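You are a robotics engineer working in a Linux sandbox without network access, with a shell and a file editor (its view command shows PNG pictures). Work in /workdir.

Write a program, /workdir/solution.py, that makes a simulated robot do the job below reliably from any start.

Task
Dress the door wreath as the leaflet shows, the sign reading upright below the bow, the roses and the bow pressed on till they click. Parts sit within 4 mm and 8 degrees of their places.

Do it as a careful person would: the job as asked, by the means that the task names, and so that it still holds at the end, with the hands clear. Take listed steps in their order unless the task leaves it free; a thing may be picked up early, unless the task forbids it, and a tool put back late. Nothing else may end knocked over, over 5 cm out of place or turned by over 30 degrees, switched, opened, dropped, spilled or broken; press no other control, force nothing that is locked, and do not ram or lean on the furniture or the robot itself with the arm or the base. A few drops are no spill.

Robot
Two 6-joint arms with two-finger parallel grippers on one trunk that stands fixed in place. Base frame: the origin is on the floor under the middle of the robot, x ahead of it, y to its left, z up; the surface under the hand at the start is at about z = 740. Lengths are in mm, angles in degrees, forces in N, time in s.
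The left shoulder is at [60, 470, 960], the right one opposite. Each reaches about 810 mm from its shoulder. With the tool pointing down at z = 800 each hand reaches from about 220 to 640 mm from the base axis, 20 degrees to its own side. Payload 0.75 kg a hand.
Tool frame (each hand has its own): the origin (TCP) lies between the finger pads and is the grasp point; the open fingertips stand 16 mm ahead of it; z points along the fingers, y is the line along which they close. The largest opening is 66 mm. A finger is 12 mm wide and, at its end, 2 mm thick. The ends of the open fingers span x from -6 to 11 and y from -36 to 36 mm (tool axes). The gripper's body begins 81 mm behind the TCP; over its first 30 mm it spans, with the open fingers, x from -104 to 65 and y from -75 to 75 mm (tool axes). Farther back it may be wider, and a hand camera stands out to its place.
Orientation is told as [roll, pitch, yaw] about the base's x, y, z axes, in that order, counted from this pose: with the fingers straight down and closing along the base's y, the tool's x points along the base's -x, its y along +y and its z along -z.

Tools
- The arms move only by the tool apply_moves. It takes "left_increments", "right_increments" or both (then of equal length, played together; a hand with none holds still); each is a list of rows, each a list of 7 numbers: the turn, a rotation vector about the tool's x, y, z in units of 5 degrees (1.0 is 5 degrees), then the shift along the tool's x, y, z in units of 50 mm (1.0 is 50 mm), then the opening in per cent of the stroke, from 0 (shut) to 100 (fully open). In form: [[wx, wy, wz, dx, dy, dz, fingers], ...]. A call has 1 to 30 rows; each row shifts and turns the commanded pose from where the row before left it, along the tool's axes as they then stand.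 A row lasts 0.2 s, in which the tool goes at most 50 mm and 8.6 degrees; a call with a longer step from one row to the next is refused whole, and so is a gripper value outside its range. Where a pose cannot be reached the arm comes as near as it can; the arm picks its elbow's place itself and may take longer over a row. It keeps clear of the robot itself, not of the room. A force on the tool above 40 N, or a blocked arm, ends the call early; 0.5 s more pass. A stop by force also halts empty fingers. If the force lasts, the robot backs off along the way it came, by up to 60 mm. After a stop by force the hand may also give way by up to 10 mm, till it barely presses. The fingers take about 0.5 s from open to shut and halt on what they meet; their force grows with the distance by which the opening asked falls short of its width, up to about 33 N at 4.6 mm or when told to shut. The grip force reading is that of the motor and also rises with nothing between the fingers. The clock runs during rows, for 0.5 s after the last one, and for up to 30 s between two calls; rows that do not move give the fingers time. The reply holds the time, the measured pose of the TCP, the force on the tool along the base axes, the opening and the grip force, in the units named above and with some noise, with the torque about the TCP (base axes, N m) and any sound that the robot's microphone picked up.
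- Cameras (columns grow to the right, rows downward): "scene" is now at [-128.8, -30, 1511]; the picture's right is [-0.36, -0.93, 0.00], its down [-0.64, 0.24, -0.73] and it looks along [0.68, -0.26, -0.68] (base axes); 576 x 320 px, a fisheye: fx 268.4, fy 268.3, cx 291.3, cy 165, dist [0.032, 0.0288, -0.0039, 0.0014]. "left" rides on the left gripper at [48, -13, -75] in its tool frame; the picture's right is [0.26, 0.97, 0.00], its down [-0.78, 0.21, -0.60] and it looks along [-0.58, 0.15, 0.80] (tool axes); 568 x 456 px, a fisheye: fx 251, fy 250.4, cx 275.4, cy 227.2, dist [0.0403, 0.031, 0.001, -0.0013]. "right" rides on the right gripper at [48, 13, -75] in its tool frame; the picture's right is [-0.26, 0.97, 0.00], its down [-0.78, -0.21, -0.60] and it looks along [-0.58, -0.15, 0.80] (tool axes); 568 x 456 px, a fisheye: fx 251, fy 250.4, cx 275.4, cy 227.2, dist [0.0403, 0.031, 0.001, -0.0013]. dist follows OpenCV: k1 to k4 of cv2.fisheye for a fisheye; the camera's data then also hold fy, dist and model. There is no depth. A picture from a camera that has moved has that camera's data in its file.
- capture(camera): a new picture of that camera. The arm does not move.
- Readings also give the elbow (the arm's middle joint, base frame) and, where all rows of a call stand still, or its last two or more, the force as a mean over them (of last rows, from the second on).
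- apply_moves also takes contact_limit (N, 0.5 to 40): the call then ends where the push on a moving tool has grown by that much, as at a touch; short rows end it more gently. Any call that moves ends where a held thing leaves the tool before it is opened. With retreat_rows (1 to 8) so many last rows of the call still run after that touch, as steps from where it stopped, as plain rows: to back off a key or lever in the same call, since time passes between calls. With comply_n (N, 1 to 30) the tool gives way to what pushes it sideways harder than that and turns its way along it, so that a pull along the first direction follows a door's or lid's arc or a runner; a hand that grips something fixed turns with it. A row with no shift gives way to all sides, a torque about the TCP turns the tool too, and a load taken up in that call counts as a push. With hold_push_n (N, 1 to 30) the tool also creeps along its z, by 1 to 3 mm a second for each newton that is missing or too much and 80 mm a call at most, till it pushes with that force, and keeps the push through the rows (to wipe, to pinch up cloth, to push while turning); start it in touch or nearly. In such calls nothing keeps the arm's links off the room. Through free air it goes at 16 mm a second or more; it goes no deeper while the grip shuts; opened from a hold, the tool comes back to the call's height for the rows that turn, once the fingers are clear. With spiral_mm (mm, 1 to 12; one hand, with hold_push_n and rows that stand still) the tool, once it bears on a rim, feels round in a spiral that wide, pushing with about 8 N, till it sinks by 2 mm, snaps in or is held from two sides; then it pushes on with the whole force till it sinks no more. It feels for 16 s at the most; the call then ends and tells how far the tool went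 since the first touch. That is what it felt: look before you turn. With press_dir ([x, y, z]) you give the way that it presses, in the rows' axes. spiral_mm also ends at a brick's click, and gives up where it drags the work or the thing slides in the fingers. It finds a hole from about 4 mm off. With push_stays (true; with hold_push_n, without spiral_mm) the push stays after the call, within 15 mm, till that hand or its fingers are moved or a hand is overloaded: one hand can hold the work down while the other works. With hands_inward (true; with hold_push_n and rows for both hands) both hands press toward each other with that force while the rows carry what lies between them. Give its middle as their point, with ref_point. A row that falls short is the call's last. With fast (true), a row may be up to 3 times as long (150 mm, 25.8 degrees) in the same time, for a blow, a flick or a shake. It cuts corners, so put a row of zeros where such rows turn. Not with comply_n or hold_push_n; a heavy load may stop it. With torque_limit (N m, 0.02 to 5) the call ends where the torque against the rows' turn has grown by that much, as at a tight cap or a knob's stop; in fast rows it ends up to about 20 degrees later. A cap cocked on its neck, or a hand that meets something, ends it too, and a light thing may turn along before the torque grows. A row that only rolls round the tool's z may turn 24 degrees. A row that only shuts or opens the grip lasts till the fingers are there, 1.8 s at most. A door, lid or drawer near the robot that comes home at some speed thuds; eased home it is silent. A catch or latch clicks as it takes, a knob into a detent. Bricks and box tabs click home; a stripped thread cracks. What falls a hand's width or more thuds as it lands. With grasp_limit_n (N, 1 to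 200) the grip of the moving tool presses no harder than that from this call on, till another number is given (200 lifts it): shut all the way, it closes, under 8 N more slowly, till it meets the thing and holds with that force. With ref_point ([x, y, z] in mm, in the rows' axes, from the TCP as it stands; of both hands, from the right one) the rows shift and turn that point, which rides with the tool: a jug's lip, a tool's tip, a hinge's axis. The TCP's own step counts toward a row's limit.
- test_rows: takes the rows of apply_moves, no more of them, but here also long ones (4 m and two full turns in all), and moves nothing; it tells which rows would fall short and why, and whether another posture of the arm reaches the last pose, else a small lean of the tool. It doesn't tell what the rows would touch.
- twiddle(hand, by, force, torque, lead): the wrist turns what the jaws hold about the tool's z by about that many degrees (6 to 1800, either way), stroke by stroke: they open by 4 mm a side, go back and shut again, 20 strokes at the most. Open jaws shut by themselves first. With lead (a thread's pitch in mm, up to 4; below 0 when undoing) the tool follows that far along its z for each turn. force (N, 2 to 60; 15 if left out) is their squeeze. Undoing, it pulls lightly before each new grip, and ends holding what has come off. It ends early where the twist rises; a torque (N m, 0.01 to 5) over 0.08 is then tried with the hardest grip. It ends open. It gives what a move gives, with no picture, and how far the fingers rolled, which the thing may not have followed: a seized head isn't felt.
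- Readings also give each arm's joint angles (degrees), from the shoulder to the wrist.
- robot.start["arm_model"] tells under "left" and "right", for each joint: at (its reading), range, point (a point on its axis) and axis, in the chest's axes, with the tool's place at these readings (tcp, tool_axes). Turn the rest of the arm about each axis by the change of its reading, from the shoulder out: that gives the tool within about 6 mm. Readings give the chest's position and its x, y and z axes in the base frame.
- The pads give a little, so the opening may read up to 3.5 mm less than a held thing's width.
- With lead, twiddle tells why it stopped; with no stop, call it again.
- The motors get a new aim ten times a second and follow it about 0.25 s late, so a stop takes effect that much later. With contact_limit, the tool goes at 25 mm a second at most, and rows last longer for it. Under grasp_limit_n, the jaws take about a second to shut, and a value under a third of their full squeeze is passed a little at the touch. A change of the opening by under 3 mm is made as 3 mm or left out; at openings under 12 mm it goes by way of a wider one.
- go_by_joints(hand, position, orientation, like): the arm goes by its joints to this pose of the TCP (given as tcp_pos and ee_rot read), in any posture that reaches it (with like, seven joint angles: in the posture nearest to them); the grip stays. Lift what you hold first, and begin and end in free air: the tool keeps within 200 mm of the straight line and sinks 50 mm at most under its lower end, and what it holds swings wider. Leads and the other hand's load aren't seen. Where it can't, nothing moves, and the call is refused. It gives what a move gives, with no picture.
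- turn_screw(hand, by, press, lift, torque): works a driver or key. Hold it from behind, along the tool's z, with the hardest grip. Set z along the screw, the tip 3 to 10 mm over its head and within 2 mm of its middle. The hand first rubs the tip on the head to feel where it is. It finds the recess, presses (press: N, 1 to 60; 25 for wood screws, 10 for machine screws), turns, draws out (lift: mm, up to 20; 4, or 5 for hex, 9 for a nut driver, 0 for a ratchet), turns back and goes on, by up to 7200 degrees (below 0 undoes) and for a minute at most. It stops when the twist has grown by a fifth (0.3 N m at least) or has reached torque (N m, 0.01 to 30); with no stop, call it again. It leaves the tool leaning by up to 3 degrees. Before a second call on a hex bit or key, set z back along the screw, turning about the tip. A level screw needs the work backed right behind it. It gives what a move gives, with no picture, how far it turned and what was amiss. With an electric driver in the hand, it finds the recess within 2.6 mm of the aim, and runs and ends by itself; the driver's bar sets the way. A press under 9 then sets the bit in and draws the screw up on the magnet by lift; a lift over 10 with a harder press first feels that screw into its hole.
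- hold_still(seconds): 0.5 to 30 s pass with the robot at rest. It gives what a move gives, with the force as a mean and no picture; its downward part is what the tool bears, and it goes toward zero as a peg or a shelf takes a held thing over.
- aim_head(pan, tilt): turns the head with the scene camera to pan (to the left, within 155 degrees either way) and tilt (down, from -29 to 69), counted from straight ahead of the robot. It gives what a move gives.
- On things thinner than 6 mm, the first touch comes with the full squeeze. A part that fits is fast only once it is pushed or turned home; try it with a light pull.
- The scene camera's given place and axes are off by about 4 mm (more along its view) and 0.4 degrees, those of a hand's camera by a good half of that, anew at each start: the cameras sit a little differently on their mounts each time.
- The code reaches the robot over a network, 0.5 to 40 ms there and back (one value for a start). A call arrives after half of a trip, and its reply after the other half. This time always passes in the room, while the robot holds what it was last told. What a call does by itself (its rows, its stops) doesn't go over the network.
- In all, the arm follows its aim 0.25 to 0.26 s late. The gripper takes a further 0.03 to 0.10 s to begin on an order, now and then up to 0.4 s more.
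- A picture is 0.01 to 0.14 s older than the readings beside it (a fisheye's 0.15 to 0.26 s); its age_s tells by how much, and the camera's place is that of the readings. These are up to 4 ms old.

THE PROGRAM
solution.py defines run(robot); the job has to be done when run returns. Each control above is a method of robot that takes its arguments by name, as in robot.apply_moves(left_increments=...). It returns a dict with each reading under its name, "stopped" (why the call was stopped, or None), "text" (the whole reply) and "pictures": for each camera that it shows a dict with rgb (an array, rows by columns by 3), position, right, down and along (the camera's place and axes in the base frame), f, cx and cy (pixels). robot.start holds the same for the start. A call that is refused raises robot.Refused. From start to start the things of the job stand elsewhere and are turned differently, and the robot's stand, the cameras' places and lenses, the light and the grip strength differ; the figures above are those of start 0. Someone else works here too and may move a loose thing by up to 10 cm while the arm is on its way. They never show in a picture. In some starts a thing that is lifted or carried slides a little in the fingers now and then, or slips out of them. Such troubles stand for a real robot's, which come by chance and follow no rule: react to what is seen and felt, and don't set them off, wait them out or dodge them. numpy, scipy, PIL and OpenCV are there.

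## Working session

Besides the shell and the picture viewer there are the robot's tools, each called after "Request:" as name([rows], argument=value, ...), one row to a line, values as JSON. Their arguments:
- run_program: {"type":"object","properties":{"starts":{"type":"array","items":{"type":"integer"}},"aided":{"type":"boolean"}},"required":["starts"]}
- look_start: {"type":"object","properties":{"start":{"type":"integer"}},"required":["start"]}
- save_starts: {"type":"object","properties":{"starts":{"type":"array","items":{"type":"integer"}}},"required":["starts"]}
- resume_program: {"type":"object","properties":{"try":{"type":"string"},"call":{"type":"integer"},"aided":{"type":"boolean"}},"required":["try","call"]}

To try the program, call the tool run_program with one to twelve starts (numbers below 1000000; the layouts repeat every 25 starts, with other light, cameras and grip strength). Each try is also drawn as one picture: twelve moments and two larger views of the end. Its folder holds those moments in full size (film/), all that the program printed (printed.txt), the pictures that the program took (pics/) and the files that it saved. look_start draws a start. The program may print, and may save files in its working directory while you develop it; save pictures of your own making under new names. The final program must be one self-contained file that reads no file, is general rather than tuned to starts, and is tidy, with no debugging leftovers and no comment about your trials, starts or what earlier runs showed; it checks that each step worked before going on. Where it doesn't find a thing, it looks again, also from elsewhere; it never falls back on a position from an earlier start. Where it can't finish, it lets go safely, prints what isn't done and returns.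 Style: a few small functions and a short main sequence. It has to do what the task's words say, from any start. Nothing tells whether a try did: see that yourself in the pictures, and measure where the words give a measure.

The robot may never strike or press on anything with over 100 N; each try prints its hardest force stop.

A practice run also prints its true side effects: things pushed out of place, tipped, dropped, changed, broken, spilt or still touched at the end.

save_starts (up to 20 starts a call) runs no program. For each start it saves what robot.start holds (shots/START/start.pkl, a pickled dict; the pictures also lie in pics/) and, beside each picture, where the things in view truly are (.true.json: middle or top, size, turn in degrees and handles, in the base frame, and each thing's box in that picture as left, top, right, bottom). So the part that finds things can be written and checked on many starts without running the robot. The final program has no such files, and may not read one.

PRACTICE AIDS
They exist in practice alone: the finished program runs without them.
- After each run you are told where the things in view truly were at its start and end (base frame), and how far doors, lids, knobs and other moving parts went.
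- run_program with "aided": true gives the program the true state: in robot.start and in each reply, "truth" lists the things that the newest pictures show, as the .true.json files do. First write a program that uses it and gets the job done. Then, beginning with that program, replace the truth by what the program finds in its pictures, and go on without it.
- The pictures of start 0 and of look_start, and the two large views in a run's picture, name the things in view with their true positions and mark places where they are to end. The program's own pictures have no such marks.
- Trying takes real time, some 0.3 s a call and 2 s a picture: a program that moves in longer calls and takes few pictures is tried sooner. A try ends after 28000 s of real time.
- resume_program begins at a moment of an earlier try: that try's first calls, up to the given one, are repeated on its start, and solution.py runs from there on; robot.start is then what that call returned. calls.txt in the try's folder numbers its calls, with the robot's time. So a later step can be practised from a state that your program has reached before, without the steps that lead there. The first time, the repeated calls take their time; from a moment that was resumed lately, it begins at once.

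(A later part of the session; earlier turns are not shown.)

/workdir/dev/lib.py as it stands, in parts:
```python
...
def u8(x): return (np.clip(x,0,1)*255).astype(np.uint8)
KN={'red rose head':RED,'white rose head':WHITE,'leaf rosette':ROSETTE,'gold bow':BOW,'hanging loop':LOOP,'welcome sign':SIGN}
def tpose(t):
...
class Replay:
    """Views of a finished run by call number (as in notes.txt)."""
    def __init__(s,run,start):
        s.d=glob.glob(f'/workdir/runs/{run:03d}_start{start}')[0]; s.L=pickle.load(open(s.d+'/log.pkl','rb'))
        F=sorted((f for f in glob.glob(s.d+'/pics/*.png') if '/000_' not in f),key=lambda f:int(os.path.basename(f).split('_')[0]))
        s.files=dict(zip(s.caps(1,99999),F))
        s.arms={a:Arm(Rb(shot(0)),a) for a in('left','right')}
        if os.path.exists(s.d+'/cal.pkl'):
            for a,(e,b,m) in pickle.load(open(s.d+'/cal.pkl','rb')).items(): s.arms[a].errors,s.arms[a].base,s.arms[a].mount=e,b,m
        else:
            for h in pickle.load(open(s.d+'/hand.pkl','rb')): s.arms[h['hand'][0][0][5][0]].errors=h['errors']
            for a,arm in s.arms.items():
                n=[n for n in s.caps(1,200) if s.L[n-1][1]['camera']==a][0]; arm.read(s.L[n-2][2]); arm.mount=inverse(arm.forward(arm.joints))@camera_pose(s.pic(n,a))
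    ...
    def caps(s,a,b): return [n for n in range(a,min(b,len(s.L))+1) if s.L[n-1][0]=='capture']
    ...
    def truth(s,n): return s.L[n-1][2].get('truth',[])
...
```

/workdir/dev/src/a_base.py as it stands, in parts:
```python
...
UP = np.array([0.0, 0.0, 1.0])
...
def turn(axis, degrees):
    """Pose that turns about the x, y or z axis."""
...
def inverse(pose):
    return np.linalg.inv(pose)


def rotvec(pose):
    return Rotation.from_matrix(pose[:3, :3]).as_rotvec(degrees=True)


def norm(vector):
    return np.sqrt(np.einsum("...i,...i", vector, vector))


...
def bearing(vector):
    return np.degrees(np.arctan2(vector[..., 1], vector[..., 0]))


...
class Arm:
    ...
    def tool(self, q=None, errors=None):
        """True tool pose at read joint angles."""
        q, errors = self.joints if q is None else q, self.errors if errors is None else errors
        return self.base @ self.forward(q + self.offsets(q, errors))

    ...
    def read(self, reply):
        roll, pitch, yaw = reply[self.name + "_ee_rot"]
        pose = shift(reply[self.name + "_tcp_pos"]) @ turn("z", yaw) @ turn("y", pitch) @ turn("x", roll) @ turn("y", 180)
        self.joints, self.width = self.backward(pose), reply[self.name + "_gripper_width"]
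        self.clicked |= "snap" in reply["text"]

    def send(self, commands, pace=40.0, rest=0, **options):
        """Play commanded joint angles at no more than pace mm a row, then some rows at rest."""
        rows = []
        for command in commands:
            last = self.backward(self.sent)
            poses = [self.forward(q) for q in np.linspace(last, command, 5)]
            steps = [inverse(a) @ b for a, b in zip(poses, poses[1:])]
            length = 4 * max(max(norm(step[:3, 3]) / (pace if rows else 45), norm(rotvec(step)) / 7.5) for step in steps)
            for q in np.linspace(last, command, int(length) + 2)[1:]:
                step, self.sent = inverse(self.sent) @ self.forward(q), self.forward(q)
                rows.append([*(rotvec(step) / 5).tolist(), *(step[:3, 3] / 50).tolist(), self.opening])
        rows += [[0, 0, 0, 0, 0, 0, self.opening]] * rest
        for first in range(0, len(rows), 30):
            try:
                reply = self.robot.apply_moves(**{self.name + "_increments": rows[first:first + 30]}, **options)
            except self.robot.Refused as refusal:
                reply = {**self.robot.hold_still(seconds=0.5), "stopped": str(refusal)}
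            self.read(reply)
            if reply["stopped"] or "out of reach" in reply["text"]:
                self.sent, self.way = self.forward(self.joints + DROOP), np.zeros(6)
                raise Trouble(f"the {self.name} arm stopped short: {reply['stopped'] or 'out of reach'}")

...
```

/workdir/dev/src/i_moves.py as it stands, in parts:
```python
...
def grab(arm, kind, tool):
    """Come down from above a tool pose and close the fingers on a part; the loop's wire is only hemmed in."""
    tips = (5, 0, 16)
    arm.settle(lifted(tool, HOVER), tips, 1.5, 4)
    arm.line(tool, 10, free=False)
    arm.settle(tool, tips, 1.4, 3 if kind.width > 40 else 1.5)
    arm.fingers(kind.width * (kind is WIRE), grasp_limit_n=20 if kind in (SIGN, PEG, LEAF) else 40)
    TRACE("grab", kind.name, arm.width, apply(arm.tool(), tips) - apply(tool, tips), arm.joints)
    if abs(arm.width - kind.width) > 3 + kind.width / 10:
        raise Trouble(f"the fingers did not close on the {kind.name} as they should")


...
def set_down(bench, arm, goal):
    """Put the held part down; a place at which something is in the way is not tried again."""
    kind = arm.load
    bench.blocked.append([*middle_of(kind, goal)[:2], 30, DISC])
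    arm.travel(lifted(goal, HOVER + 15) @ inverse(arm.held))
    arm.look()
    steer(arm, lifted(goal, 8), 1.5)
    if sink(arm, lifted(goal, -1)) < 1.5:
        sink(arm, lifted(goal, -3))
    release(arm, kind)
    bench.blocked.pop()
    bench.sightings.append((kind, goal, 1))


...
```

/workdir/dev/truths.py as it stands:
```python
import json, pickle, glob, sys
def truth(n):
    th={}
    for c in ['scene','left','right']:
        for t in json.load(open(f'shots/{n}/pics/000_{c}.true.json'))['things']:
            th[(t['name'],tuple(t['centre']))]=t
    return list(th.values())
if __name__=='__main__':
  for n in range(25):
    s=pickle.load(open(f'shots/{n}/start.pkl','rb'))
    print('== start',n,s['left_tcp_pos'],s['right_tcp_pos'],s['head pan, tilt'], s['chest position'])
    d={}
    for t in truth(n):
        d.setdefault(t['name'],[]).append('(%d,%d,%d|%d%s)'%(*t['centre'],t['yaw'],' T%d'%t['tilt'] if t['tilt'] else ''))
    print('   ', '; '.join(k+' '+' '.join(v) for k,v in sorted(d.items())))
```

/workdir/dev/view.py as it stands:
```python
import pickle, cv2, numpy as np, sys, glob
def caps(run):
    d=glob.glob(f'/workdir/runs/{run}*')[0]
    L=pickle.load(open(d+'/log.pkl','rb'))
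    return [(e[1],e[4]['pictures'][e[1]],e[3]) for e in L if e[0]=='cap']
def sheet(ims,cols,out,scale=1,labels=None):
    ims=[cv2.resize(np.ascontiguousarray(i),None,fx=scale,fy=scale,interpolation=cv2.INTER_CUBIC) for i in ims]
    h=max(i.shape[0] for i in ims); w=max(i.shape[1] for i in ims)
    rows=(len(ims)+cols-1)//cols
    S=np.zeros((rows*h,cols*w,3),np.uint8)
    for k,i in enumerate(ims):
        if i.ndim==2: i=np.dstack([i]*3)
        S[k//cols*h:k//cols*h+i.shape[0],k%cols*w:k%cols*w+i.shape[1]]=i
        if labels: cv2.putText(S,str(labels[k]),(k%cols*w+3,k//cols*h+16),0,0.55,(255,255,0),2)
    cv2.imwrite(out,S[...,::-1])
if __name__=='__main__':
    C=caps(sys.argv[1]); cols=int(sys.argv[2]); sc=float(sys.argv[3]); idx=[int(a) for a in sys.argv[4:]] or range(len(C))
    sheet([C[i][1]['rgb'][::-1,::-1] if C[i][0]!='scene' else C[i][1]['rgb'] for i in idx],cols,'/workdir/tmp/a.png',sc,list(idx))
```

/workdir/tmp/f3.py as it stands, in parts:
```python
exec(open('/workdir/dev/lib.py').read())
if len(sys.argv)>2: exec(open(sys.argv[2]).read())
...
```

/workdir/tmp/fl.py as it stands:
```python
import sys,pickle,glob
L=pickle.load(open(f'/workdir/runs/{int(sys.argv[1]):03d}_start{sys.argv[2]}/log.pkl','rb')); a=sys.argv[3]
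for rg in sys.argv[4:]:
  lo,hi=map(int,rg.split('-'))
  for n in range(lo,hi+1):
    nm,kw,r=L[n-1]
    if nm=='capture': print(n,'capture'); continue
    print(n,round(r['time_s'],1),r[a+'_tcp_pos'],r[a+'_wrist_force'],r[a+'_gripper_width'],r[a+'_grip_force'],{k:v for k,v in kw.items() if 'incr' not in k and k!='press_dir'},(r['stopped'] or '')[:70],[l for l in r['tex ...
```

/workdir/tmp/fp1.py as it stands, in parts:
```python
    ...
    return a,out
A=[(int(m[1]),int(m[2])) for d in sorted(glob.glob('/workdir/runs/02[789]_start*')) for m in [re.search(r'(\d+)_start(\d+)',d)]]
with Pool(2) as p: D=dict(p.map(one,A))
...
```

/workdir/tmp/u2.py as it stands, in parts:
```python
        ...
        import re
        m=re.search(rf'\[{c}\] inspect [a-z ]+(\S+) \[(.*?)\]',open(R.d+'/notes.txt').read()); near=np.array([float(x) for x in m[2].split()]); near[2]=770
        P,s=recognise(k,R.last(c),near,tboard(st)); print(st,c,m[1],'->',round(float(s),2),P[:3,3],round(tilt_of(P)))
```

View /workdir/tmp/a.png

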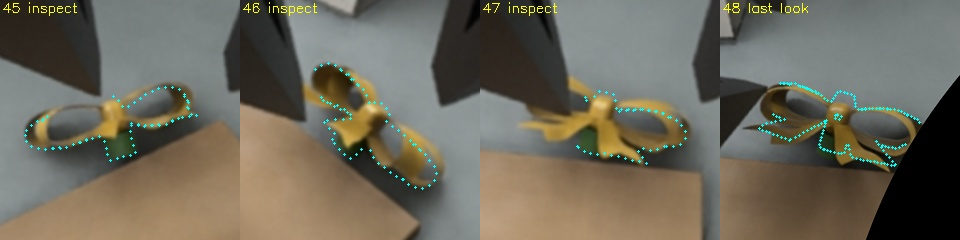

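```bash
cd /workdir; cat > tmp/v3.py <<'E'
exec(open('/workdir/dev/lib.py').read())
import re
for d in sorted(glob.glob('/workdir/runs/0[23]*_start*')):
    if not os.path.exists(d+'/notes.txt') or not os.path.exists(d+'/cal.pkl'): continue
    N=open(d+'/notes.txt').read().split('\n'); idx=[i for i,l in enumerate(N) if 'grab bow' in l or ('in the way' in l and any('last look bow' in m for m in N[max(0,i-6):i]))]
    if not idx: continue
    run,st=map(int,re.findall(r'(\d+)_start(\d+)',d)[0])
    if run<25: continue
    R=Replay(run,st)
    for i in idx:
        n=int(N[i][1:N[i].index(']')]); k=max(j for j in range(n) if R.L[j][0]=='apply_moves' and 'grasp_limit_n' not in R.L[j][1])
        name='left' if 'left_increments' in R.L[k][1] else 'right'; arm=R.arms[name]; arm.read(R.L[k][2]); T=arm.tool()
        c=R.caps(1,n)[-1]; t=[t for t in R.truth(c) if t['name']=='gold bow']
        if not t: continue
        t=t[0]; M=inverse(turn('z',t['yaw']+90))@T; y=M[:3,1]*np.sign(M[0,1]); z=M[:3,2]
        a=np.degrees(np.arcsin(y[2])); b=bearing(y); side=np.cross(UP,y); side/=norm(side); tl=np.degrees(np.arctan2(z@side,-z@np.cross(y,side)))
        nxt=[l for l in N[i+1:i+4] if 'TROUBLE' in l or 'in_hand' in l][:1]
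        print(run,st,n,name,'T',t['tilt'],'a %.0f b %.0f tilt %.0f'%(a,b,tl),'camdown' if T[2,0]<0 else '',N[i][N[i].index(']')+2:][:36],'|',nxt and nxt[0][6:50])
E
timeout 500 python3 -u tmp/v3.py
```

```text
27 10 4938 right T 0 a 10 b 0 tilt 26 camdown grab bow 13.3 [ 0.9 -0.2  1. ] [ -1. |  in_hand bow 0.41 [-0.2 -0.3 -0.5] [0.7 0.2 
27 10 5067 right T 0 a 0 b -0 tilt 20 camdown grab bow 12.9 [0.3 0.8 1.5] [ 24.6   |  in_hand bow 0.44 [ 0.3 -0.9 -0.6] [0.9 0.2 
27 10 5182 right T 0 a -0 b 0 tilt 20 camdown grab bow 12.9 [-0.2  1.1 -0. ] [ 24. |  in_hand bow 0.44 [ 0.9 -0.9 -0.1] [1.  0.1 
27 10 5293 right T 0 a -0 b 0 tilt 20 camdown grab bow 12.9 [-0.7  0.3  0.7] [ 22. |  in_hand bow 0.43 [-0.  -0.6 -0.1] [0.6 0.1 
27 10 5421 right T 0 a -0 b -0 tilt 20 camdown grab bow 12.6 [ 1.5 -0.2  3.7] [ 24. |  in_hand bow 0.43 [-0.7 -0.9 -0.6] [0.5 0.5 
27 10 5534 right T 0 a -0 b 0 tilt 20 camdown grab bow 12.9 [0.5 0.1 0.5] [ 22.1   |  in_hand bow 0.43 [-0.6 -0.7 -0.1] [0.8 0.1 
27 11 1539 right T 0 a 1 b 0 tilt -50 camdown grab bow 12.8 [ 0.1 -0.7 -0.6] [  5. |  in_hand bow 0.35 [-0.  -0.5 -0.5] [ 2.5 -0.
27 11 1580 right T 0 a -10 b 1 tilt 25 camdown grab bow 13.3 [-0.1 -0.5 -0.7] [ 19. |  in_hand bow 0.42 [-0.7  0.5 -0.4] [-0.6  0.
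27 11 1645 right T 0 a -0 b 0 tilt 26 camdown grab bow 12.8 [-0.   0.5 -0.5] [ 22. |  in_hand bow 0.43 [ 0.5 -0.4 -0.5] [ 0.9 -0.
27 13 1438 right T 0 a 0 b -0 tilt 30 camdown grab bow 12.8 [ 0.2 -1.2 -0. ] [14.2 |  in_hand bow 0.39 [-0.2 -1.  -0.7] [ 0.8  0.
27 14 1885 right T 0 a 0 b 1 tilt 30 camdown grab bow 12.8 [0.3 0.3 1.6] [ 12.7   |  in_hand bow 0.39 [ 0.2 -0.9 -0.1] [ 1.2  0.
27 15 2126 right T 0 a 11 b -9 tilt 51 camdown grab bow 13.4 [ 1.4 -2.6 -0.4] [19.6 |  in_hand bow 0.31 [ 0.4  0.2 -0.7] [-5.6  0.
27 15 2166 right T 0 a 1 b 1 tilt 45 camdown grab bow 12.8 [ 0.  -0.4 -1.5] [ 30. |  in_hand bow 0.39 [ 0.5 -0.6 -0.1] [2.7 0.3 
27 16 1538 right T 0 a 0 b 1 tilt 40 camdown grab bow 12.6 [-0.5  0.6  0.1] [ 15. |  in_hand bow 0.36 [ 0.2 -0.9 -0.4] [ 2.1  0.
27 16 1612 left T 37 a 17 b -7 tilt 1  grab bow 12.8 [-0.7 -0.5  0.2] [ 48. |  in_hand bow 0.36 [ 1.5 -0.8  0.1] [ 2.7 -0.
27 16 1732 left T 0 a 0 b 1 tilt -16 camdown grab bow 13.2 [-0.3 -0.7 -1.7] [ 22. |  in_hand bow 0.38 [ 0.1  1.  -0.2] [-2.5  0.
27 17 1498 right T 0 a 31 b -11 tilt 12 camdown grab bow 13.3 [2.  1.1 3.5] [ 17.1   |  in_hand bow 0.39 [ 1.6 -2.   0.1] [ 2.4 -0.
27 17 1628 right T 0 a 11 b -10 tilt 25 camdown grab bow 13.1 [-1.4  2.8 -1.8] [ 38. |  in_hand bow 0.23 [-1.3 -1.7  0.3] [ 3.7  0.
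27 4 2869 right T 0 a -10 b 0 tilt -21 camdown grab bow 13.0 [ 0.1 -0.  -0.4] [ -3. |  in_hand bow 0.42 [-0.5 -1.  -0.4] [ 5.4 -0.
27 4 2910 right T 0 a 0 b -0 tilt 35 camdown grab bow 12.7 [ 1.4  0.6 -0.4] [  -3 |  in_hand bow 0.39 [ 1.  -0.5 -0.4] [ 1.9 -0.
27 6 1610 right T 0 a 1 b -0 tilt 30 camdown grab bow 12.7 [-2.3  0.6 -2.1] [16.3 |  in_hand bow 0.37 [0.7 0.  0. ] [ 1.  -0.3  
27 7 1625 right T 0 a 10 b 10 tilt -26 camdown grab bow 13.1 [-0.2  0.6  1.8] [ 25. |  in_hand bow 0.4 [-0.2  1.3 -1. ] [-0.9  0.4
27 7 1666 right T 0 a -0 b 0 tilt 36 camdown grab bow 12.8 [ 0.6  0.2 -0.1] [   8 |  in_hand bow 0.32 [-0.2 -0.  -0.8] [ 0.4 -0.
27 8 3031 right T 0 a 0 b -0 tilt -31 camdown grab bow 12.8 [-0.6 -0.4 -1.8] [  6. |  in_hand bow 0.4 [ 1.   0.4 -0.1] [-0.4  0.3
27 8 3075 right T 0 a 1 b 1 tilt 40 camdown grab bow 12.8 [0.  0.3 0.1] [ 45.3   |  in_hand bow 0.36 [ 0.  -0.3 -0.5] [2.3 0.  
27 9 1540 right T 0 a 1 b 1 tilt 40 camdown grab bow 12.8 [ 1.4 -0.3  1.2] [  6. |  in_hand bow 0.36 [ 0.2 -0.1 -0.3] [1.4 0.2 
27 9 1618 right T 0 a 1 b -0 tilt 35 camdown grab bow 12.8 [ 0.2 -0.4 -0.4] [ 17. |  in_hand bow 0.4 [-0.5 -0.6 -1. ] [ 1.9 -0.2
29 10 1401 right T 0 a 10 b -0 tilt 30 camdown grab bow 13.3 [ 1.4 -0.1  1. ] [  -2 |  in_hand bow 0.39 [-0.2  0.1 -0.5] [-0.6 -0.
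29 15 1664 right T 0 a 11 b -9 tilt 51 camdown grab bow 0.0 [2.1 1.8 3.8] [19.8 65. |  TROUBLE the fingers did not close on the bo
29 15 1711 right T 0 a 11 b 1 tilt 50 camdown grab bow 12.6 [0.8 0.5 2.3] [19.8 65 |  in_hand bow 0.36 [-0.9 -1.4 -0.3] [ 4.2 -0.
29 16 1516 right T 0 a 0 b 1 tilt 45 camdown grab bow 12.8 [ 0.5 -0.6  0. ] [  14 |  in_hand bow 0.35 [-0.4 -0.9 -0.9] [ 1.6  0.
29 16 1581 right T 0 a 1 b 1 tilt 45 camdown grab bow 12.8 [ 0.4 -0.5 -0.4] [  21 |  in_hand bow 0.36 [-0.1 -1.1 -0.5] [ 2.3 -0.
29 16 1650 right T 0 a 1 b 1 tilt 45 camdown grab bow 12.8 [-1.  -0.3 -1.3] [  21 |  in_hand bow 0.31 [ 0.1 -0.4 -0.5] [ 0.7 -0.
29 16 1721 right T 0 a 2 b 2 tilt 45 camdown grab bow 12.8 [ 0.3 -0.6 -1.2] [ 41. |  in_hand bow 0.36 [-0.3 -0.9 -0.6] [ 2.  -0.
29 16 1786 right T 0 a 2 b 1 tilt 50 camdown grab bow 12.8 [ 1.2  1.5 -0.4] [ 42. |  in_hand bow 0.32 [-0.5 -0.1 -1. ] [-0.2 -0.
29 16 1829 left T 1 a -1 b 0 tilt -20 camdown grab bow 12.8 [-1.   1.2  0.5] [ 35. |  in_hand bow 0.39 [ 2.8  0.1 -0. ] [-0.5  0.
29 17 2042 right T 0 a 30 b 12 tilt -9  grab bow 13.6 [0.9 1.  2. ] [  20.3  |  in_hand bow 0.38 [ 0.9 -1.5 -0.7] [ 1.1  0.
29 17 2083 right T 0 a -0 b -0 tilt 30 camdown grab bow 12.9 [-0.3  0.4 -1.3] [ 12. |  in_hand bow 0.33 [-0.4 -0.2 -0.4] [ 0.4  0.
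29 17 2163 right T 0 a 0 b 1 tilt 30 camdown grab bow 12.8 [-0.9  0.1  0.6] [ 12. |  in_hand bow 0.34 [-0.9 -0.5 -0.6] [ 0.9  0.
29 18 1402 right T 0 a 0 b 0 tilt -22 camdown grab bow 12.8 [-0.8 -0.8 -1.1] [  8. |  in_hand bow 0.47 [ 0.5  0.1 -0.3] [-0.1  0.
29 18 1442 right T 0 a -0 b 0 tilt 26 camdown grab bow 12.9 [ 0.2  1.  -1.4] [   0 |  in_hand bow 0.47 [-0.7 -0.8 -0.5] [2.5 0.2 
29 20 1540 right T 0 a -19 b 11 tilt 32 camdown grab bow 13.7 [ 0.5  1.3 -0. ] [ 13. |  in_hand bow 0.33 [0.7 1.  0.2] [ 1.4 -0.   
29 20 1584 right T 0 a 0 b 1 tilt 35 camdown grab bow 12.8 [0. 0. 1.] [   6.5   3 |  in_hand bow 0.35 [-0.3  0.2 -0.5] [-0.1 -0.
29 4 1381 right T 0 a -10 b 1 tilt -21 camdown grab bow 13.3 [ 0.6 -0.1 -0.2] [ -3. |  in_hand bow 0.41 [0.5 0.  0.3] [1.9 0.  0.1
29 4 1422 right T 0 a 0 b 0 tilt 25 camdown grab bow 13.0 [0.5 0.8 0.4] [   0.1  |  in_hand bow 0.43 [ 1.2 -0.3 -0.4] [ 1.5 -0.
29 8 1459 right T 0 a 0 b -1 tilt -30 camdown grab bow 12.8 [1.6 0.4 3.4] [  6.4   |  in_hand bow 0.41 [-0.  -0.6 -0.8] [1.4 0.6 
29 8 1501 right T 0 a 1 b 0 tilt 35 camdown grab bow 12.8 [-0.9 -0.2  0.2] [ 42. |  in_hand bow 0.37 [ 0.2 -0.8 -0.4] [ 2.6  0.
29 8 1581 right T 0 a 0 b 1 tilt 35 camdown grab bow 12.8 [ 0.2 -0.2  0.3] [ 29. |  in_hand bow 0.37 [ 0.2 -0.1 -0.1] [ 1.4 -0.
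31 10 655 right T 0 a 10 b 0 tilt 20 camdown grab bow 12.9 [-0.5  0.5  0.1] [  0. | in_hand bow 0.43 [ 0.2 -1.7  0. ] [ 4.1  0.4
31 10 747 right T 0 a 11 b -10 tilt 36 camdown grab bow 12.9 [ 0.8  0.4 -0.1] [ 16. | in_hand bow 0.24 [ 0.8 -1.4  0.4] [ 3.  -0.8
31 21 352 right T 0 a 10 b -1 tilt 0 camdown grab bow 13.5 [-0.4  0.1 -0.2] [  14 | in_hand bow 0.48 [ 0.7 -0.3  0.3] [2.  0.1 1
35 1 468 right T 33 a -14 b 4 tilt -1  grab bow 0.0 [ 3.2 -2.7  5.6] [ 10.1 | TROUBLE the fingers did not close on the bow
35 1 534 right T 0 a -20 b 21 tilt 29 camdown grab bow 3.2 [ 0.6 -0.2  2.3] [ 19.3 | TROUBLE the fingers did not close on the bow
35 1 596 right T 0 a -10 b -9 tilt -31 camdown grab bow 13.0 [ 0.2 -0.2 -0. ] [  0. | in_hand bow 0.26 [-2.1  0.5 -0.4] [-1.3  0.4
35 1 652 right T 0 a -20 b 11 tilt 12 camdown grab bow 0.0 [2.  0.8 3.2] [ 21.9  6 | TROUBLE the fingers did not close on the bow
35 1 717 right T 48 a -21 b 13 tilt 16  grab bow 3.2 [ 1.9 -0.8  3.3] [ 24.9 | TROUBLE the fingers did not close on the bow
35 1 786 right T 0 a -10 b 31 tilt 18 camdown grab bow 15.5 [ 0.2 -0.3  0.5] [ 20. | in_hand bow 0.09 [ 1.3 -1.   0.1] [ 1.7  0. 
35 1 839 right T 0 a 1 b 1 tilt 45 camdown grab bow 12.8 [0.9 0.7 0.9] [ 25.9   | in_hand bow 0.26 [ 0.7 -0.1 -0.4] [-0.3  0.1
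35 16 358 right T 0 a -0 b 1 tilt 31 camdown grab bow 12.8 [ 0.5  0.9 -0.5] [ 18. | in_hand bow 0.38 [-0.2 -0.4 -0.6] [0.6 0.2 0
35 16 465 right T 0 a -0 b 1 tilt 15 camdown grab bow 12.8 [0.7 1.  0.9] [40.3 41 | in_hand bow 0.45 [-0.3 -0.6 -0.2] [0.5 0.1 0
35 16 517 right T 0 a -0 b 1 tilt 15 camdown grab bow 12.8 [ 0.2 -0.6 -0.5] [ 31. | in_hand bow 0.43 [-0.3  0.1 -0.3] [-1.4 -0. 
35 16 571 right T 0 a -0 b 1 tilt 20 camdown grab bow 12.8 [-0.6  0.4 -0.2] [ 24. | in_hand bow 0.41 [-0.  -0.3 -0.4] [-0.3  0. 
35 16 623 right T 0 a 0 b 1 tilt 15 camdown grab bow 12.8 [ 1.  -0.5 -0.9] [27.8 | in_hand bow 0.44 [-0.3 -1.2 -0.3] [1.6 0.2 0
35 16 716 right T 0 a 0 b 1 tilt 15 camdown grab bow 12.8 [-0.   0.  -0.2] [27.9 | in_hand bow 0.43 [-0.1 -1.1 -0.4] [ 1.2  0.1
35 16 771 right T 0 a 0 b 1 tilt 15 camdown grab bow 12.8 [-0.9  1.4 -1. ] [27.8 | in_hand bow 0.43 [-0.4 -0.6 -0. ] [0.5 0.  0
35 16 823 right T 0 a -0 b 1 tilt 15 camdown grab bow 13.0 [ 0.7  0.6 -0.4] [27.8 | in_hand bow 0.43 [-0.5 -1.1 -0.8] [ 1.3  0.2
35 16 874 right T 0 a -0 b 2 tilt 15 camdown grab bow 12.8 [-0.5 -1.5 -0.8] [27.2 | in_hand bow 0.44 [ 0.4 -0.6 -0.1] [-0.  -0.1
35 16 964 right T 0 a 0 b 2 tilt 15 camdown grab bow 12.8 [ 0.9 -0.9 -0.3] [27.3 | in_hand bow 0.44 [ 0.2 -1.  -0.1] [1.3 0.1 0
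35 16 1018 right T 0 a 0 b 2 tilt 15 camdown grab bow 12.8 [-0.3 -0.2 -0.4] [27.4 |  in_hand bow 0.43 [ 0.2 -0.8 -0.2] [1.  0.1 
35 16 1070 right T 0 a 0 b 1 tilt 15 camdown grab bow 12.8 [ 0.5 -0.3 -0.6] [27.3 |  in_hand bow 0.44 [-0.2 -1.4 -0.2] [2.7 0.2 
35 16 1126 right T 0 a -0 b 1 tilt 15 camdown grab bow 12.8 [-0.1  0.  -0.6] [27.4 |  in_hand bow 0.42 [-0.2 -0.7 -0.2] [0.7 0.1 
35 16 1221 right T 0 a -0 b 1 tilt 15 camdown grab bow 12.8 [0.1 0.4 1. ] [27.  43 |  in_hand bow 0.45 [-0.1 -0.9  0.1] [ 1.1 -0.
35 16 1274 right T 0 a 0 b 1 tilt 15 camdown grab bow 12.8 [0.4 0.2 0.5] [27.2 43 |  in_hand bow 0.43 [-0.7 -0.7 -0.7] [0.5 0.2 
35 16 1327 right T 0 a -0 b 1 tilt 15 camdown grab bow 12.8 [ 0.4 -0.2  0. ] [26.7 |  in_hand bow 0.44 [-0.1 -1.  -0.2] [1.1 0.1 
35 16 1380 right T 0 a -0 b 1 tilt 16 camdown grab bow 12.8 [ 0.7  0.6 -0.1] [26.6 |  in_hand bow 0.43 [-0.5 -1.1 -0.1] [1.5 0.1 
35 16 1472 right T 0 a -0 b 1 tilt 15 camdown grab bow 12.8 [-0.4  0.9  0. ] [26.7 |  in_hand bow 0.44 [ 0.2 -0.8  0. ] [1.1 0.2 
35 16 1525 right T 0 a 0 b 1 tilt 15 camdown grab bow 12.8 [-0.   0.3 -0.1] [26.7 |  in_hand bow 0.44 [ 0.1 -0.9  0.1] [1.5 0.1 
35 16 1578 right T 0 a 0 b 1 tilt 15 camdown grab bow 12.8 [0.7 0.5 1.6] [26.5 43 |  in_hand bow 0.44 [-1.1 -0.8 -1. ] [0.6 0.2 
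35 16 1629 right T 0 a -0 b 0 tilt 15 camdown grab bow 12.8 [-0.6  0.3 -0.2] [26.8 |  in_hand bow 0.44 [-0.6 -0.8 -0.2] [1.1 0.2 
35 16 1676 right T 0 a -0 b 1 tilt 20 camdown grab bow 12.8 [-0.1  0.9 -0.1] [26.5 |  in_hand bow 0.4 [ 0.3 -0.3  0.1] [0.1 0.  0
35 16 1730 right T 0 a -0 b 1 tilt 30 camdown grab bow 12.8 [-1.   1.5  0.5] [ 34. |  in_hand bow 0.41 [-0.2 -0.5 -0.2] [ 0.4 -0.
35 16 1782 right T 0 a 10 b 11 tilt 60 camdown grab bow 12.8 [-0.3 -0.1 -0. ] [  30 |  in_hand bow 0.24 [-0.   0.5  0.4] [ 0.1 -0.
35 16 1859 right T 0 a -0 b 0 tilt 35 camdown grab bow 12.8 [ 0.2 -0.  -1.2] [ 33. |  in_hand bow 0.37 [-0.5 -0.2 -0.1] [ 0.3 -0.
35 16 1912 right T 0 a -0 b 1 tilt 30 camdown grab bow 12.8 [-0.5  0.1  0.3] [ 34. |  in_hand bow 0.39 [-0.2 -0.3 -0.7] [0.3 0.1 
35 16 1969 right T 0 a -0 b 1 tilt 30 camdown grab bow 12.8 [-0.6  0.7 -0.2] [ 35. |  in_hand bow 0.4 [-0.5 -0.3 -0.3] [ 0.6  0.3
35 16 2025 right T 0 a -0 b 2 tilt 30 camdown grab bow 12.8 [-0.1  0.1  1.3] [ 34. |  in_hand bow 0.39 [-0.7  0.  -0.6] [-0.5  0.
35 22 475 right T 48 a 38 b 0 tilt 5 camdown grab bow 0.0 [-3.2 -5.  -8.8] [ 20.6 | TROUBLE the fingers did not close on the bow
35 22 624 right T 33 a -0 b 11 tilt 31  TROUBLE the right arm stopped short: | []
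35 22 1160 right T 48 a -42 b 29 tilt 24  grab bow 26.2 [0.6 1.9 1.3] [ 30.2   |  TROUBLE the fingers did not close on the bo
35 24 299 right T 48 a -44 b -15 tilt 29 camdown grab bow 12.9 [2.  0.1 2.5] [ -2.1   | TROUBLE the right arm stopped short: stopped
35 24 345 right T 48 a -35 b -1 tilt 14 camdown grab bow 12.5 [1.6 0.2 1.9] [ -4.5   | in_hand bow 0.49 [ 0.  -1.5  0.9] [ 3.1  0.2
35 24 399 right T 0 a 0 b 0 tilt 40 camdown grab bow 12.9 [-2.1 -1.8  0.5] [ 30. | in_hand bow 0.38 [ 0.5 -0.3 -0.8] [-0.2 -0. 
35 24 456 left T 0 a -0 b 1 tilt -35 camdown grab bow 12.9 [ 0.2  1.2 -1.6] [ 31. | []
35 24 493 left T 0 a -0 b 0 tilt -35 camdown grab bow 12.9 [-0.1 -0.1  1.1] [ 32. | []
35 24 526 left T 0 a -0 b 0 tilt -35 camdown grab bow 12.9 [0.  0.  0.6] [ 32.5   | []
35 24 558 left T 0 a -0 b 0 tilt -35 camdown grab bow 12.9 [0.  0.2 0.5] [ 33.    | TROUBLE the bow does not lie as it should
```

```bash
cd /workdir; cat > tmp/v4.py <<'E'
exec(open('/workdir/dev/lib.py').read())
import re
def trace(run,st,verbose):
    R=Replay(run,st); N=open(R.d+'/notes.txt').read().split('\n')
    for i,l in enumerate(N):
        if 'check bow' in l and any('press' in m or 'seek' in m for m in N[i-4:i]):
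            h=max(j for j in range(i) if ' hover ' in N[j]); n0=int(N[h][1:N[h].index(']')]); n1=int(l[1:l.index(']')])
            p=[m for m in N[h:i] if 'True' in m][0]; nc=int(p[1:p.index(']')])
            name='left' if 'left_increments' in R.L[n0][1] else 'right'; arm=R.arms[name]; arm.read(R.L[n0-2][2]); T0=arm.tool(); q0=arm.joints
            out=[]
            for n in range(n0,nc+4):
                if R.L[n][0]!='apply_moves': continue
                arm.read(R.L[n][2]); T=arm.tool(); r=rotvec(T@inverse(T0)); out.append('%.1f%s'%(r[2],'*' if n+1==nc else ''))
                if verbose: print('   ',n+1,r,(T-T0)[:3,3],arm.joints-q0,R.L[n][2][name+'_wrist_force'])
            print(run,st,name,q0.round(),N[h][N[h].index('TRUE'):],'| hand yaw',' '.join(out),'| check',re.search(r'\] (\S+) (\S+) ringerr',l).group(2),'err',l[l.index('yaw'):][:7],'| ring',[m for m in N[h:i] if '] ring' in m][0].split(']')[2][:6],'<-',[m for m in N[:h] if '] ring' in m][-1].split(']')[2][:6])
trace(35,24,1)
for d in sorted(glob.glob('/workdir/runs/0[23]*_start*')):
    run,st=map(int,re.findall(r'(\d+)_start(\d+)',d)[0])
    if run>=27 and os.path.exists(d+'/cal.pkl'): trace(run,st,0)
E
timeout 500 python3 -u tmp/v4.py; python3 tmp/fl.py 35 1 right 525-535;  python3 tmp/fl.py 35 1 right 644-653; python3 tmp/fl.py 35 24 right 409-428
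```

```text
    420 [ 0.1  -0.08  0.03] [ 0.81  1.32 -2.01] [ 0.04  0.63 -0.82  0.    0.05  0.05] [-9.4, -7.3, 0.9]
    421 [ 1.19 -0.78  0.48] [  1.41   1.05 -15.08] [-0.19  1.11  1.27  2.3  -2.49 -3.51] [-7.9, -5.6, 4.7]
    422 [ 1.69 -0.64  0.23] [  1.5    0.97 -15.91] [-0.29  0.96  1.96  3.14 -3.07 -4.08] [9.9, 7.9, 18.4]
    423 [ 1.89 -0.43  0.04] [  1.46   1.08 -16.83] [-0.33  1.01  2.13  3.5  -3.26 -4.14] [5.6, 4.7, 22.8]
    424 [ 2.09 -0.44 -0.17] [  2.89   2.32 -16.65] [-0.32  1.45  1.29  3.48 -3.17 -3.77] [4.5, 1.8, 10.8]
    425 [ 1.99 -0.29 -0.04] [  2.51   1.8  -16.45] [-0.36  1.44  1.23  3.43 -2.86 -3.73] [-5.0, -3.4, -1.3]
    426 [ 1.99 -0.29 -0.04] [  2.51   1.8  -16.35] [-0.36  1.44  1.22  3.42 -2.86 -3.72] [-5.0, -2.6, 0.3]
    427 [ 0.91  0.43 -0.25] [-0.52 -0.78 -3.08] [-0.25 -0.31  1.63  1.71 -1.1  -1.33] [11.0, 8.4, -4.3]
35 24 right [ 38.  61.  40.  39.  57. -66.] TRUE [-1.  -1.9 15.5] tilt 1 yaw -2 | hand yaw 0.0 0.5 0.2 0.0* -0.2 -0.0 -0.0 -0.2 | check -5.6 err yaw 1 # | ring  3.2 [ <-  -0.8 
27 11 right [ 33.  58.  42.  25.  71. -69.] TRUE [-2.   2.3  9.5] tilt 2 yaw 2 | hand yaw -0.1 -0.2 -0.2 -0.2* -0.1 -0.1 -0.1 -0.0 | check -3.3 err yaw 0 # | ring  7.7 [ <-  2.9 [
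27 13 right [ 40.  59.  42.  23.  60. -56.] TRUE [ 0.  -0.1 11.5] tilt 1 yaw -1 | hand yaw -0.2 -1.6 -1.2 -0.9* -0.8 -0.2 -0.1 -0.1 | check -4.1 err yaw 0 # | ring  0.0 [ <-  -2.3 
27 14 right [ 37.  61.  37.  27.  66. -62.] TRUE [-2.   1.5 14.5] tilt 1 yaw 0 | hand yaw -0.3 -0.5 -0.5 -0.7 -0.7 -0.7* -0.7 -0.5 -0.5 -0.7 | check -1.4 err yaw 0 # | ring  2.2 [ <-  1.4 [
27 15 right [ 38.  64.  36.  41.  58. -66.] TRUE [-2.   1.2 14.5] tilt 2 yaw 1 | hand yaw -0.0 0.4 -0.9 -0.9* -1.6 -1.7 -1.7 -1.9 | check -2.3 err yaw 0 # | ring  2.7 [ <-  0.2 [
27 16 left [ 38.  46.  62.  20.  67. -61.] TRUE [-1.7 -3.3  6.5] tilt 4 yaw 0 | hand yaw 0.6 -0.2 -0.2* -0.4 0.3 0.3 0.5 | check 3.1 err yaw 0 # | ring  -7.6  <-  -4.2 
27 17 right [ 45.  54.  48.  15.  57. -48.] TRUE [ 2.5 -1.  10.5] tilt 6 yaw -1 | hand yaw 0.3 0.3 0.1 -0.2 -0.2* -0.4 -0.5 -0.5 -0.5 | check -0.5 err yaw 0 # | ring  -5.8  <-  -5.9 
27 4 right [ 29.  60.  40.  36.  65. -73.] TRUE [-2.   0.7 14.5] tilt 2 yaw 1 | hand yaw 0.2 0.7 0.8 0.4 0.4 0.1* 0.3 -0.1 -0.1 -0.1 | check 2.0 err yaw 0 # | ring  -1.4  <-  -1.0 
27 6 right [ 42.  55.  48.  26.  57. -52.] TRUE [-1.5  2.4 12.5] tilt 2 yaw 1 | hand yaw -0.0 0.8 0.5 0.2* 0.3 0.2 0.2 0.2 | check -2.7 err yaw 0 # | ring  -2.6  <-  -5.7 
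27 7 right [ 35.  61.  38.  34.  66. -68.] TRUE [-0.8  0.1 13.5] tilt 2 yaw 1 | hand yaw -0.0 1.2 0.4 0.2 -0.3* -0.3 -1.3 -1.3 -1.2 | check -3.7 err yaw 1 # | ring  9.3 [ <-  4.4 [
27 8 right [ 33.  66.  30.  41.  71. -77.] TRUE [-1.2  2.  12.5] tilt 2 yaw 1 | hand yaw 0.1 0.3 0.4 0.3 0.0 -0.4* -0.3 -0.5 -0.5 -0.6 | check 1.2 err yaw 1 # | ring  8.3 [ <-  7.6 [
27 9 right [ 31.  52.  56.  36.  61. -77.] TRUE [1.1 1.8 9.5] tilt 2 yaw 2 | hand yaw 0.0 -0.3 -0.5 -0.6 -0.6 -0.8* -0.9 -0.7 -0.7 -0.8 | check 0.8 err yaw 1 # | ring  3.8 [ <-  3.4 [
29 10 right [ 39.  51.  56.  22.  46. -61.] TRUE [-0.8  0.1 11.5] tilt 2 yaw 0 | hand yaw -0.1 -1.4 -0.6 -0.8* -0.7 -0.6 -0.6 0.6 | check -2.7 err yaw 1 # | ring  -1.6  <-  -3.9 
29 15 right [ 40.  59.  49.  49.  46. -78.] TRUE [-2.   2.2 13.5] tilt 1 yaw 3 | hand yaw -0.0 0.2 -0.1 -0.2* -0.2 -0.9 -1.0 -1.3 | check -1.2 err yaw 1 # | ring  2.3 [ <-  0.1 [
29 16 left [ 35.  45.  66.  24.  61. -62.] TRUE [ 1.  -1.5 12.5] tilt 0 yaw 0 | hand yaw 0.1 -0.3 -0.0 0.1* 0.1 0.2 0.2 0.6 | check 3.0 err yaw 1 # | ring  -1.2  <-  1.5 [
29 17 right [ 41.  59.  42.  28.  64. -60.] TRUE [ 1.1 -2.1 12.5] tilt 2 yaw 0 | hand yaw -0.1 0.3 0.0 0.1* 0.2 0.4 0.4 -0.1 | check -4.7 err yaw 0 # | ring  6.6 [ <-  2.8 [
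29 18 right [ 37.  51.  57.  19.  56. -57.] TRUE [0.4 1.5 8.5] tilt 1 yaw 1 | hand yaw 0.2 -0.9 -0.5 -0.4* -0.3 0.7 0.7 1.9 | check -1.6 err yaw 1 # | ring  -7.3  <-  -9.0 
29 20 right [ 31.  60.  41.  30.  64. -72.] TRUE [-1.  -1.3 13.5] tilt 1 yaw 1 | hand yaw -0.1 -0.6 -1.3 -1.9* -2.0 -2.4 -2.4 -3.2 | check -3.8 err yaw 1 # | ring  2.1 [ <-  0.3 [
29 4 right [ 32.  54.  50.  24.  62. -64.] TRUE [-2.3  0.9 10.5] tilt 2 yaw 1 | hand yaw 0.1 0.9 0.1 -0.1 -0.3* -0.5 -1.2 -1.2 -2.0 | check -2.5 err yaw 0 # | ring  -3.2  <-  -7.3 
29 8 right [ 36.  60.  41.  35.  63. -68.] TRUE [-1.   2.2 11.5] tilt 2 yaw 1 | hand yaw -0.3 -0.0 0.3 0.1 -0.2* -0.2 -0.1 -0.1 -0.3 | check -0.5 err yaw -1  | ring  1.0 [ <-  0.2 [
35 1 right [ 32.  65.  33.  39.  65. -71.] TRUE [ 0.  -0.7 12.5] tilt 1 yaw -1 | hand yaw 0.0 0.7 0.5 -0.2* -0.6 -0.9 -0.8 -1.5 | check -3.7 err yaw 1 # | ring  3.0 [ <-  0.4 [
35 24 right [ 38.  61.  40.  39.  57. -66.] TRUE [-1.  -1.9 15.5] tilt 1 yaw -2 | hand yaw 0.0 0.5 0.2 0.0* -0.2 -0.0 -0.0 -0.2 | check -5.6 err yaw 1 # | ring  3.2 [ <-  -0.8 
525 capture
526 738.2 [666.1, -381.4, 812.9] [14.8, 4.9, -3.3] 34.0 0.0 {}  []
527 739.8 [665.8, -380.9, 786.6] [0.6, 1.2, 1.7] 34.0 0.1 {}  []
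528 740.7 [668.0, -379.3, 786.1] [1.7, 1.2, 1.8] 34.0 0.0 {}  []
529 741.7 [667.0, -379.6, 785.5] [0.3, 0.9, 1.1] 34.0 0.1 {}  []
530 742.6 [664.6, -380.8, 785.0] [-9.4, -3.3, 2.4] 34.0 0.1 {}  []
531 743.5 [666.4, -381.0, 786.7] [-2.3, -0.9, 2.1] 34.0 0.1 {}  []
532 744.4 [666.7, -381.4, 785.6] [3.4, 1.6, 2.3] 34.0 0.1 {}  []
533 746.9 [667.0, -381.1, 787.4] [-4.3, -1.3, 7.0] 3.8 28.3 {'grasp_limit_n': 40}  []
534 747.8 [667.1, -381.2, 787.5] [-4.0, -1.3, 8.0] 3.2 27.4 {'grasp_limit_n': 40}  []
535 748.7 [666.4, -382.0, 784.9] [-4.1, -1.3, 2.0] 23.2 0.0 {}  []
644 capture
645 919.1 [638.5, -332.2, 817.8] [-11.0, -5.1, -0.1] 33.8 0.1 {}  []
646 920.4 [639.3, -331.0, 822.2] [4.7, 3.2, -4.2] 33.8 0.1 {}  []
647 922.3 [640.4, -330.1, 794.6] [2.4, 1.1, 1.5] 33.8 0.1 {}  []
648 923.2 [640.5, -329.8, 794.2] [0.2, 1.8, 1.0] 33.8 0.0 {}  []
649 924.2 [639.2, -330.2, 790.9] [-2.1, -0.8, 1.8] 33.8 0.1 {}  []
650 925.1 [640.0, -331.2, 792.5] [-12.3, -5.6, 1.9] 33.8 0.0 {}  []
651 926.0 [641.8, -330.7, 795.0] [-6.1, -1.9, 1.9] 0.0 21.5 {'grasp_limit_n': 40}  []
652 926.9 [641.8, -330.7, 794.9] [-5.8, -2.3, 2.0] 0.0 22.0 {'grasp_limit_n': 40}  []
653 927.8 [643.2, -328.9, 798.9] [-8.3, -2.6, 5.3] 19.6 0.1 {}  []
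409 capture
410 556.6 [524.4, 25.5, 841.6] [14.6, 12.2, -3.4] 12.9 33.2 {}  []
411 557.6 [525.0, 23.9, 844.5] [13.5, 9.9, -3.1] 12.9 33.1 {}  []
412 558.5 [525.3, 24.1, 848.2] [6.4, 4.9, -4.0] 12.9 33.5 {}  []
413 559.5 [524.2, 26.2, 850.2] [-8.8, -7.0, 1.2] 12.9 32.8 {}  []
414 560.4 [524.9, 25.5, 849.7] [-4.1, -3.2, 1.8] 12.9 33.1 {}  []
415 561.3 [525.6, 23.5, 844.0] [-8.3, -5.9, 1.2] 12.9 32.8 {}  []
416 562.3 [526.1, 24.3, 846.8] [8.6, 5.8, -3.0] 12.9 32.9 {}  []
417 563.2 [523.8, 22.8, 840.5] [14.1, 11.1, -3.4] 12.9 32.9 {}  []
418 564.3 [524.8, 24.0, 847.1] [0.1, 0.2, -3.8] 12.9 33.6 {}  []
419 capture
420 565.5 [525.6, 25.3, 845.1] [-9.4, -7.3, 0.9] 12.9 33.2 {}  []
421 583.8 [526.6, 25.0, 832.1] [-7.9, -5.6, 4.7] 12.9 32.8 {'hold_push_n': 5, 'spiral_mm': 4}  []
422 584.7 [526.8, 24.9, 831.3] [9.9, 7.9, 18.4] 12.9 33.1 {}  []
423 585.6 [526.8, 25.0, 830.4] [5.6, 4.7, 22.8] 12.9 33.5 {}  ['heard: snap']
424 586.5 [528.2, 26.2, 830.6] [4.5, 1.8, 10.8] 12.9 32.9 {}  []
425 588.1 [527.8, 25.7, 830.8] [-5.0, -3.4, -1.3] 26.7 0.1 {}  []
426 589.0 [527.8, 25.7, 830.9] [-5.0, -2.6, 0.3] 26.7 0.0 {}  []
427 590.9 [524.5, 23.2, 844.1] [11.0, 8.4, -4.3] 26.7 0.0 {}  []
428 591.8 [524.4, 23.1, 844.8] [13.2, 9.6, -3.8] 33.7 0.0 {}  []
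```

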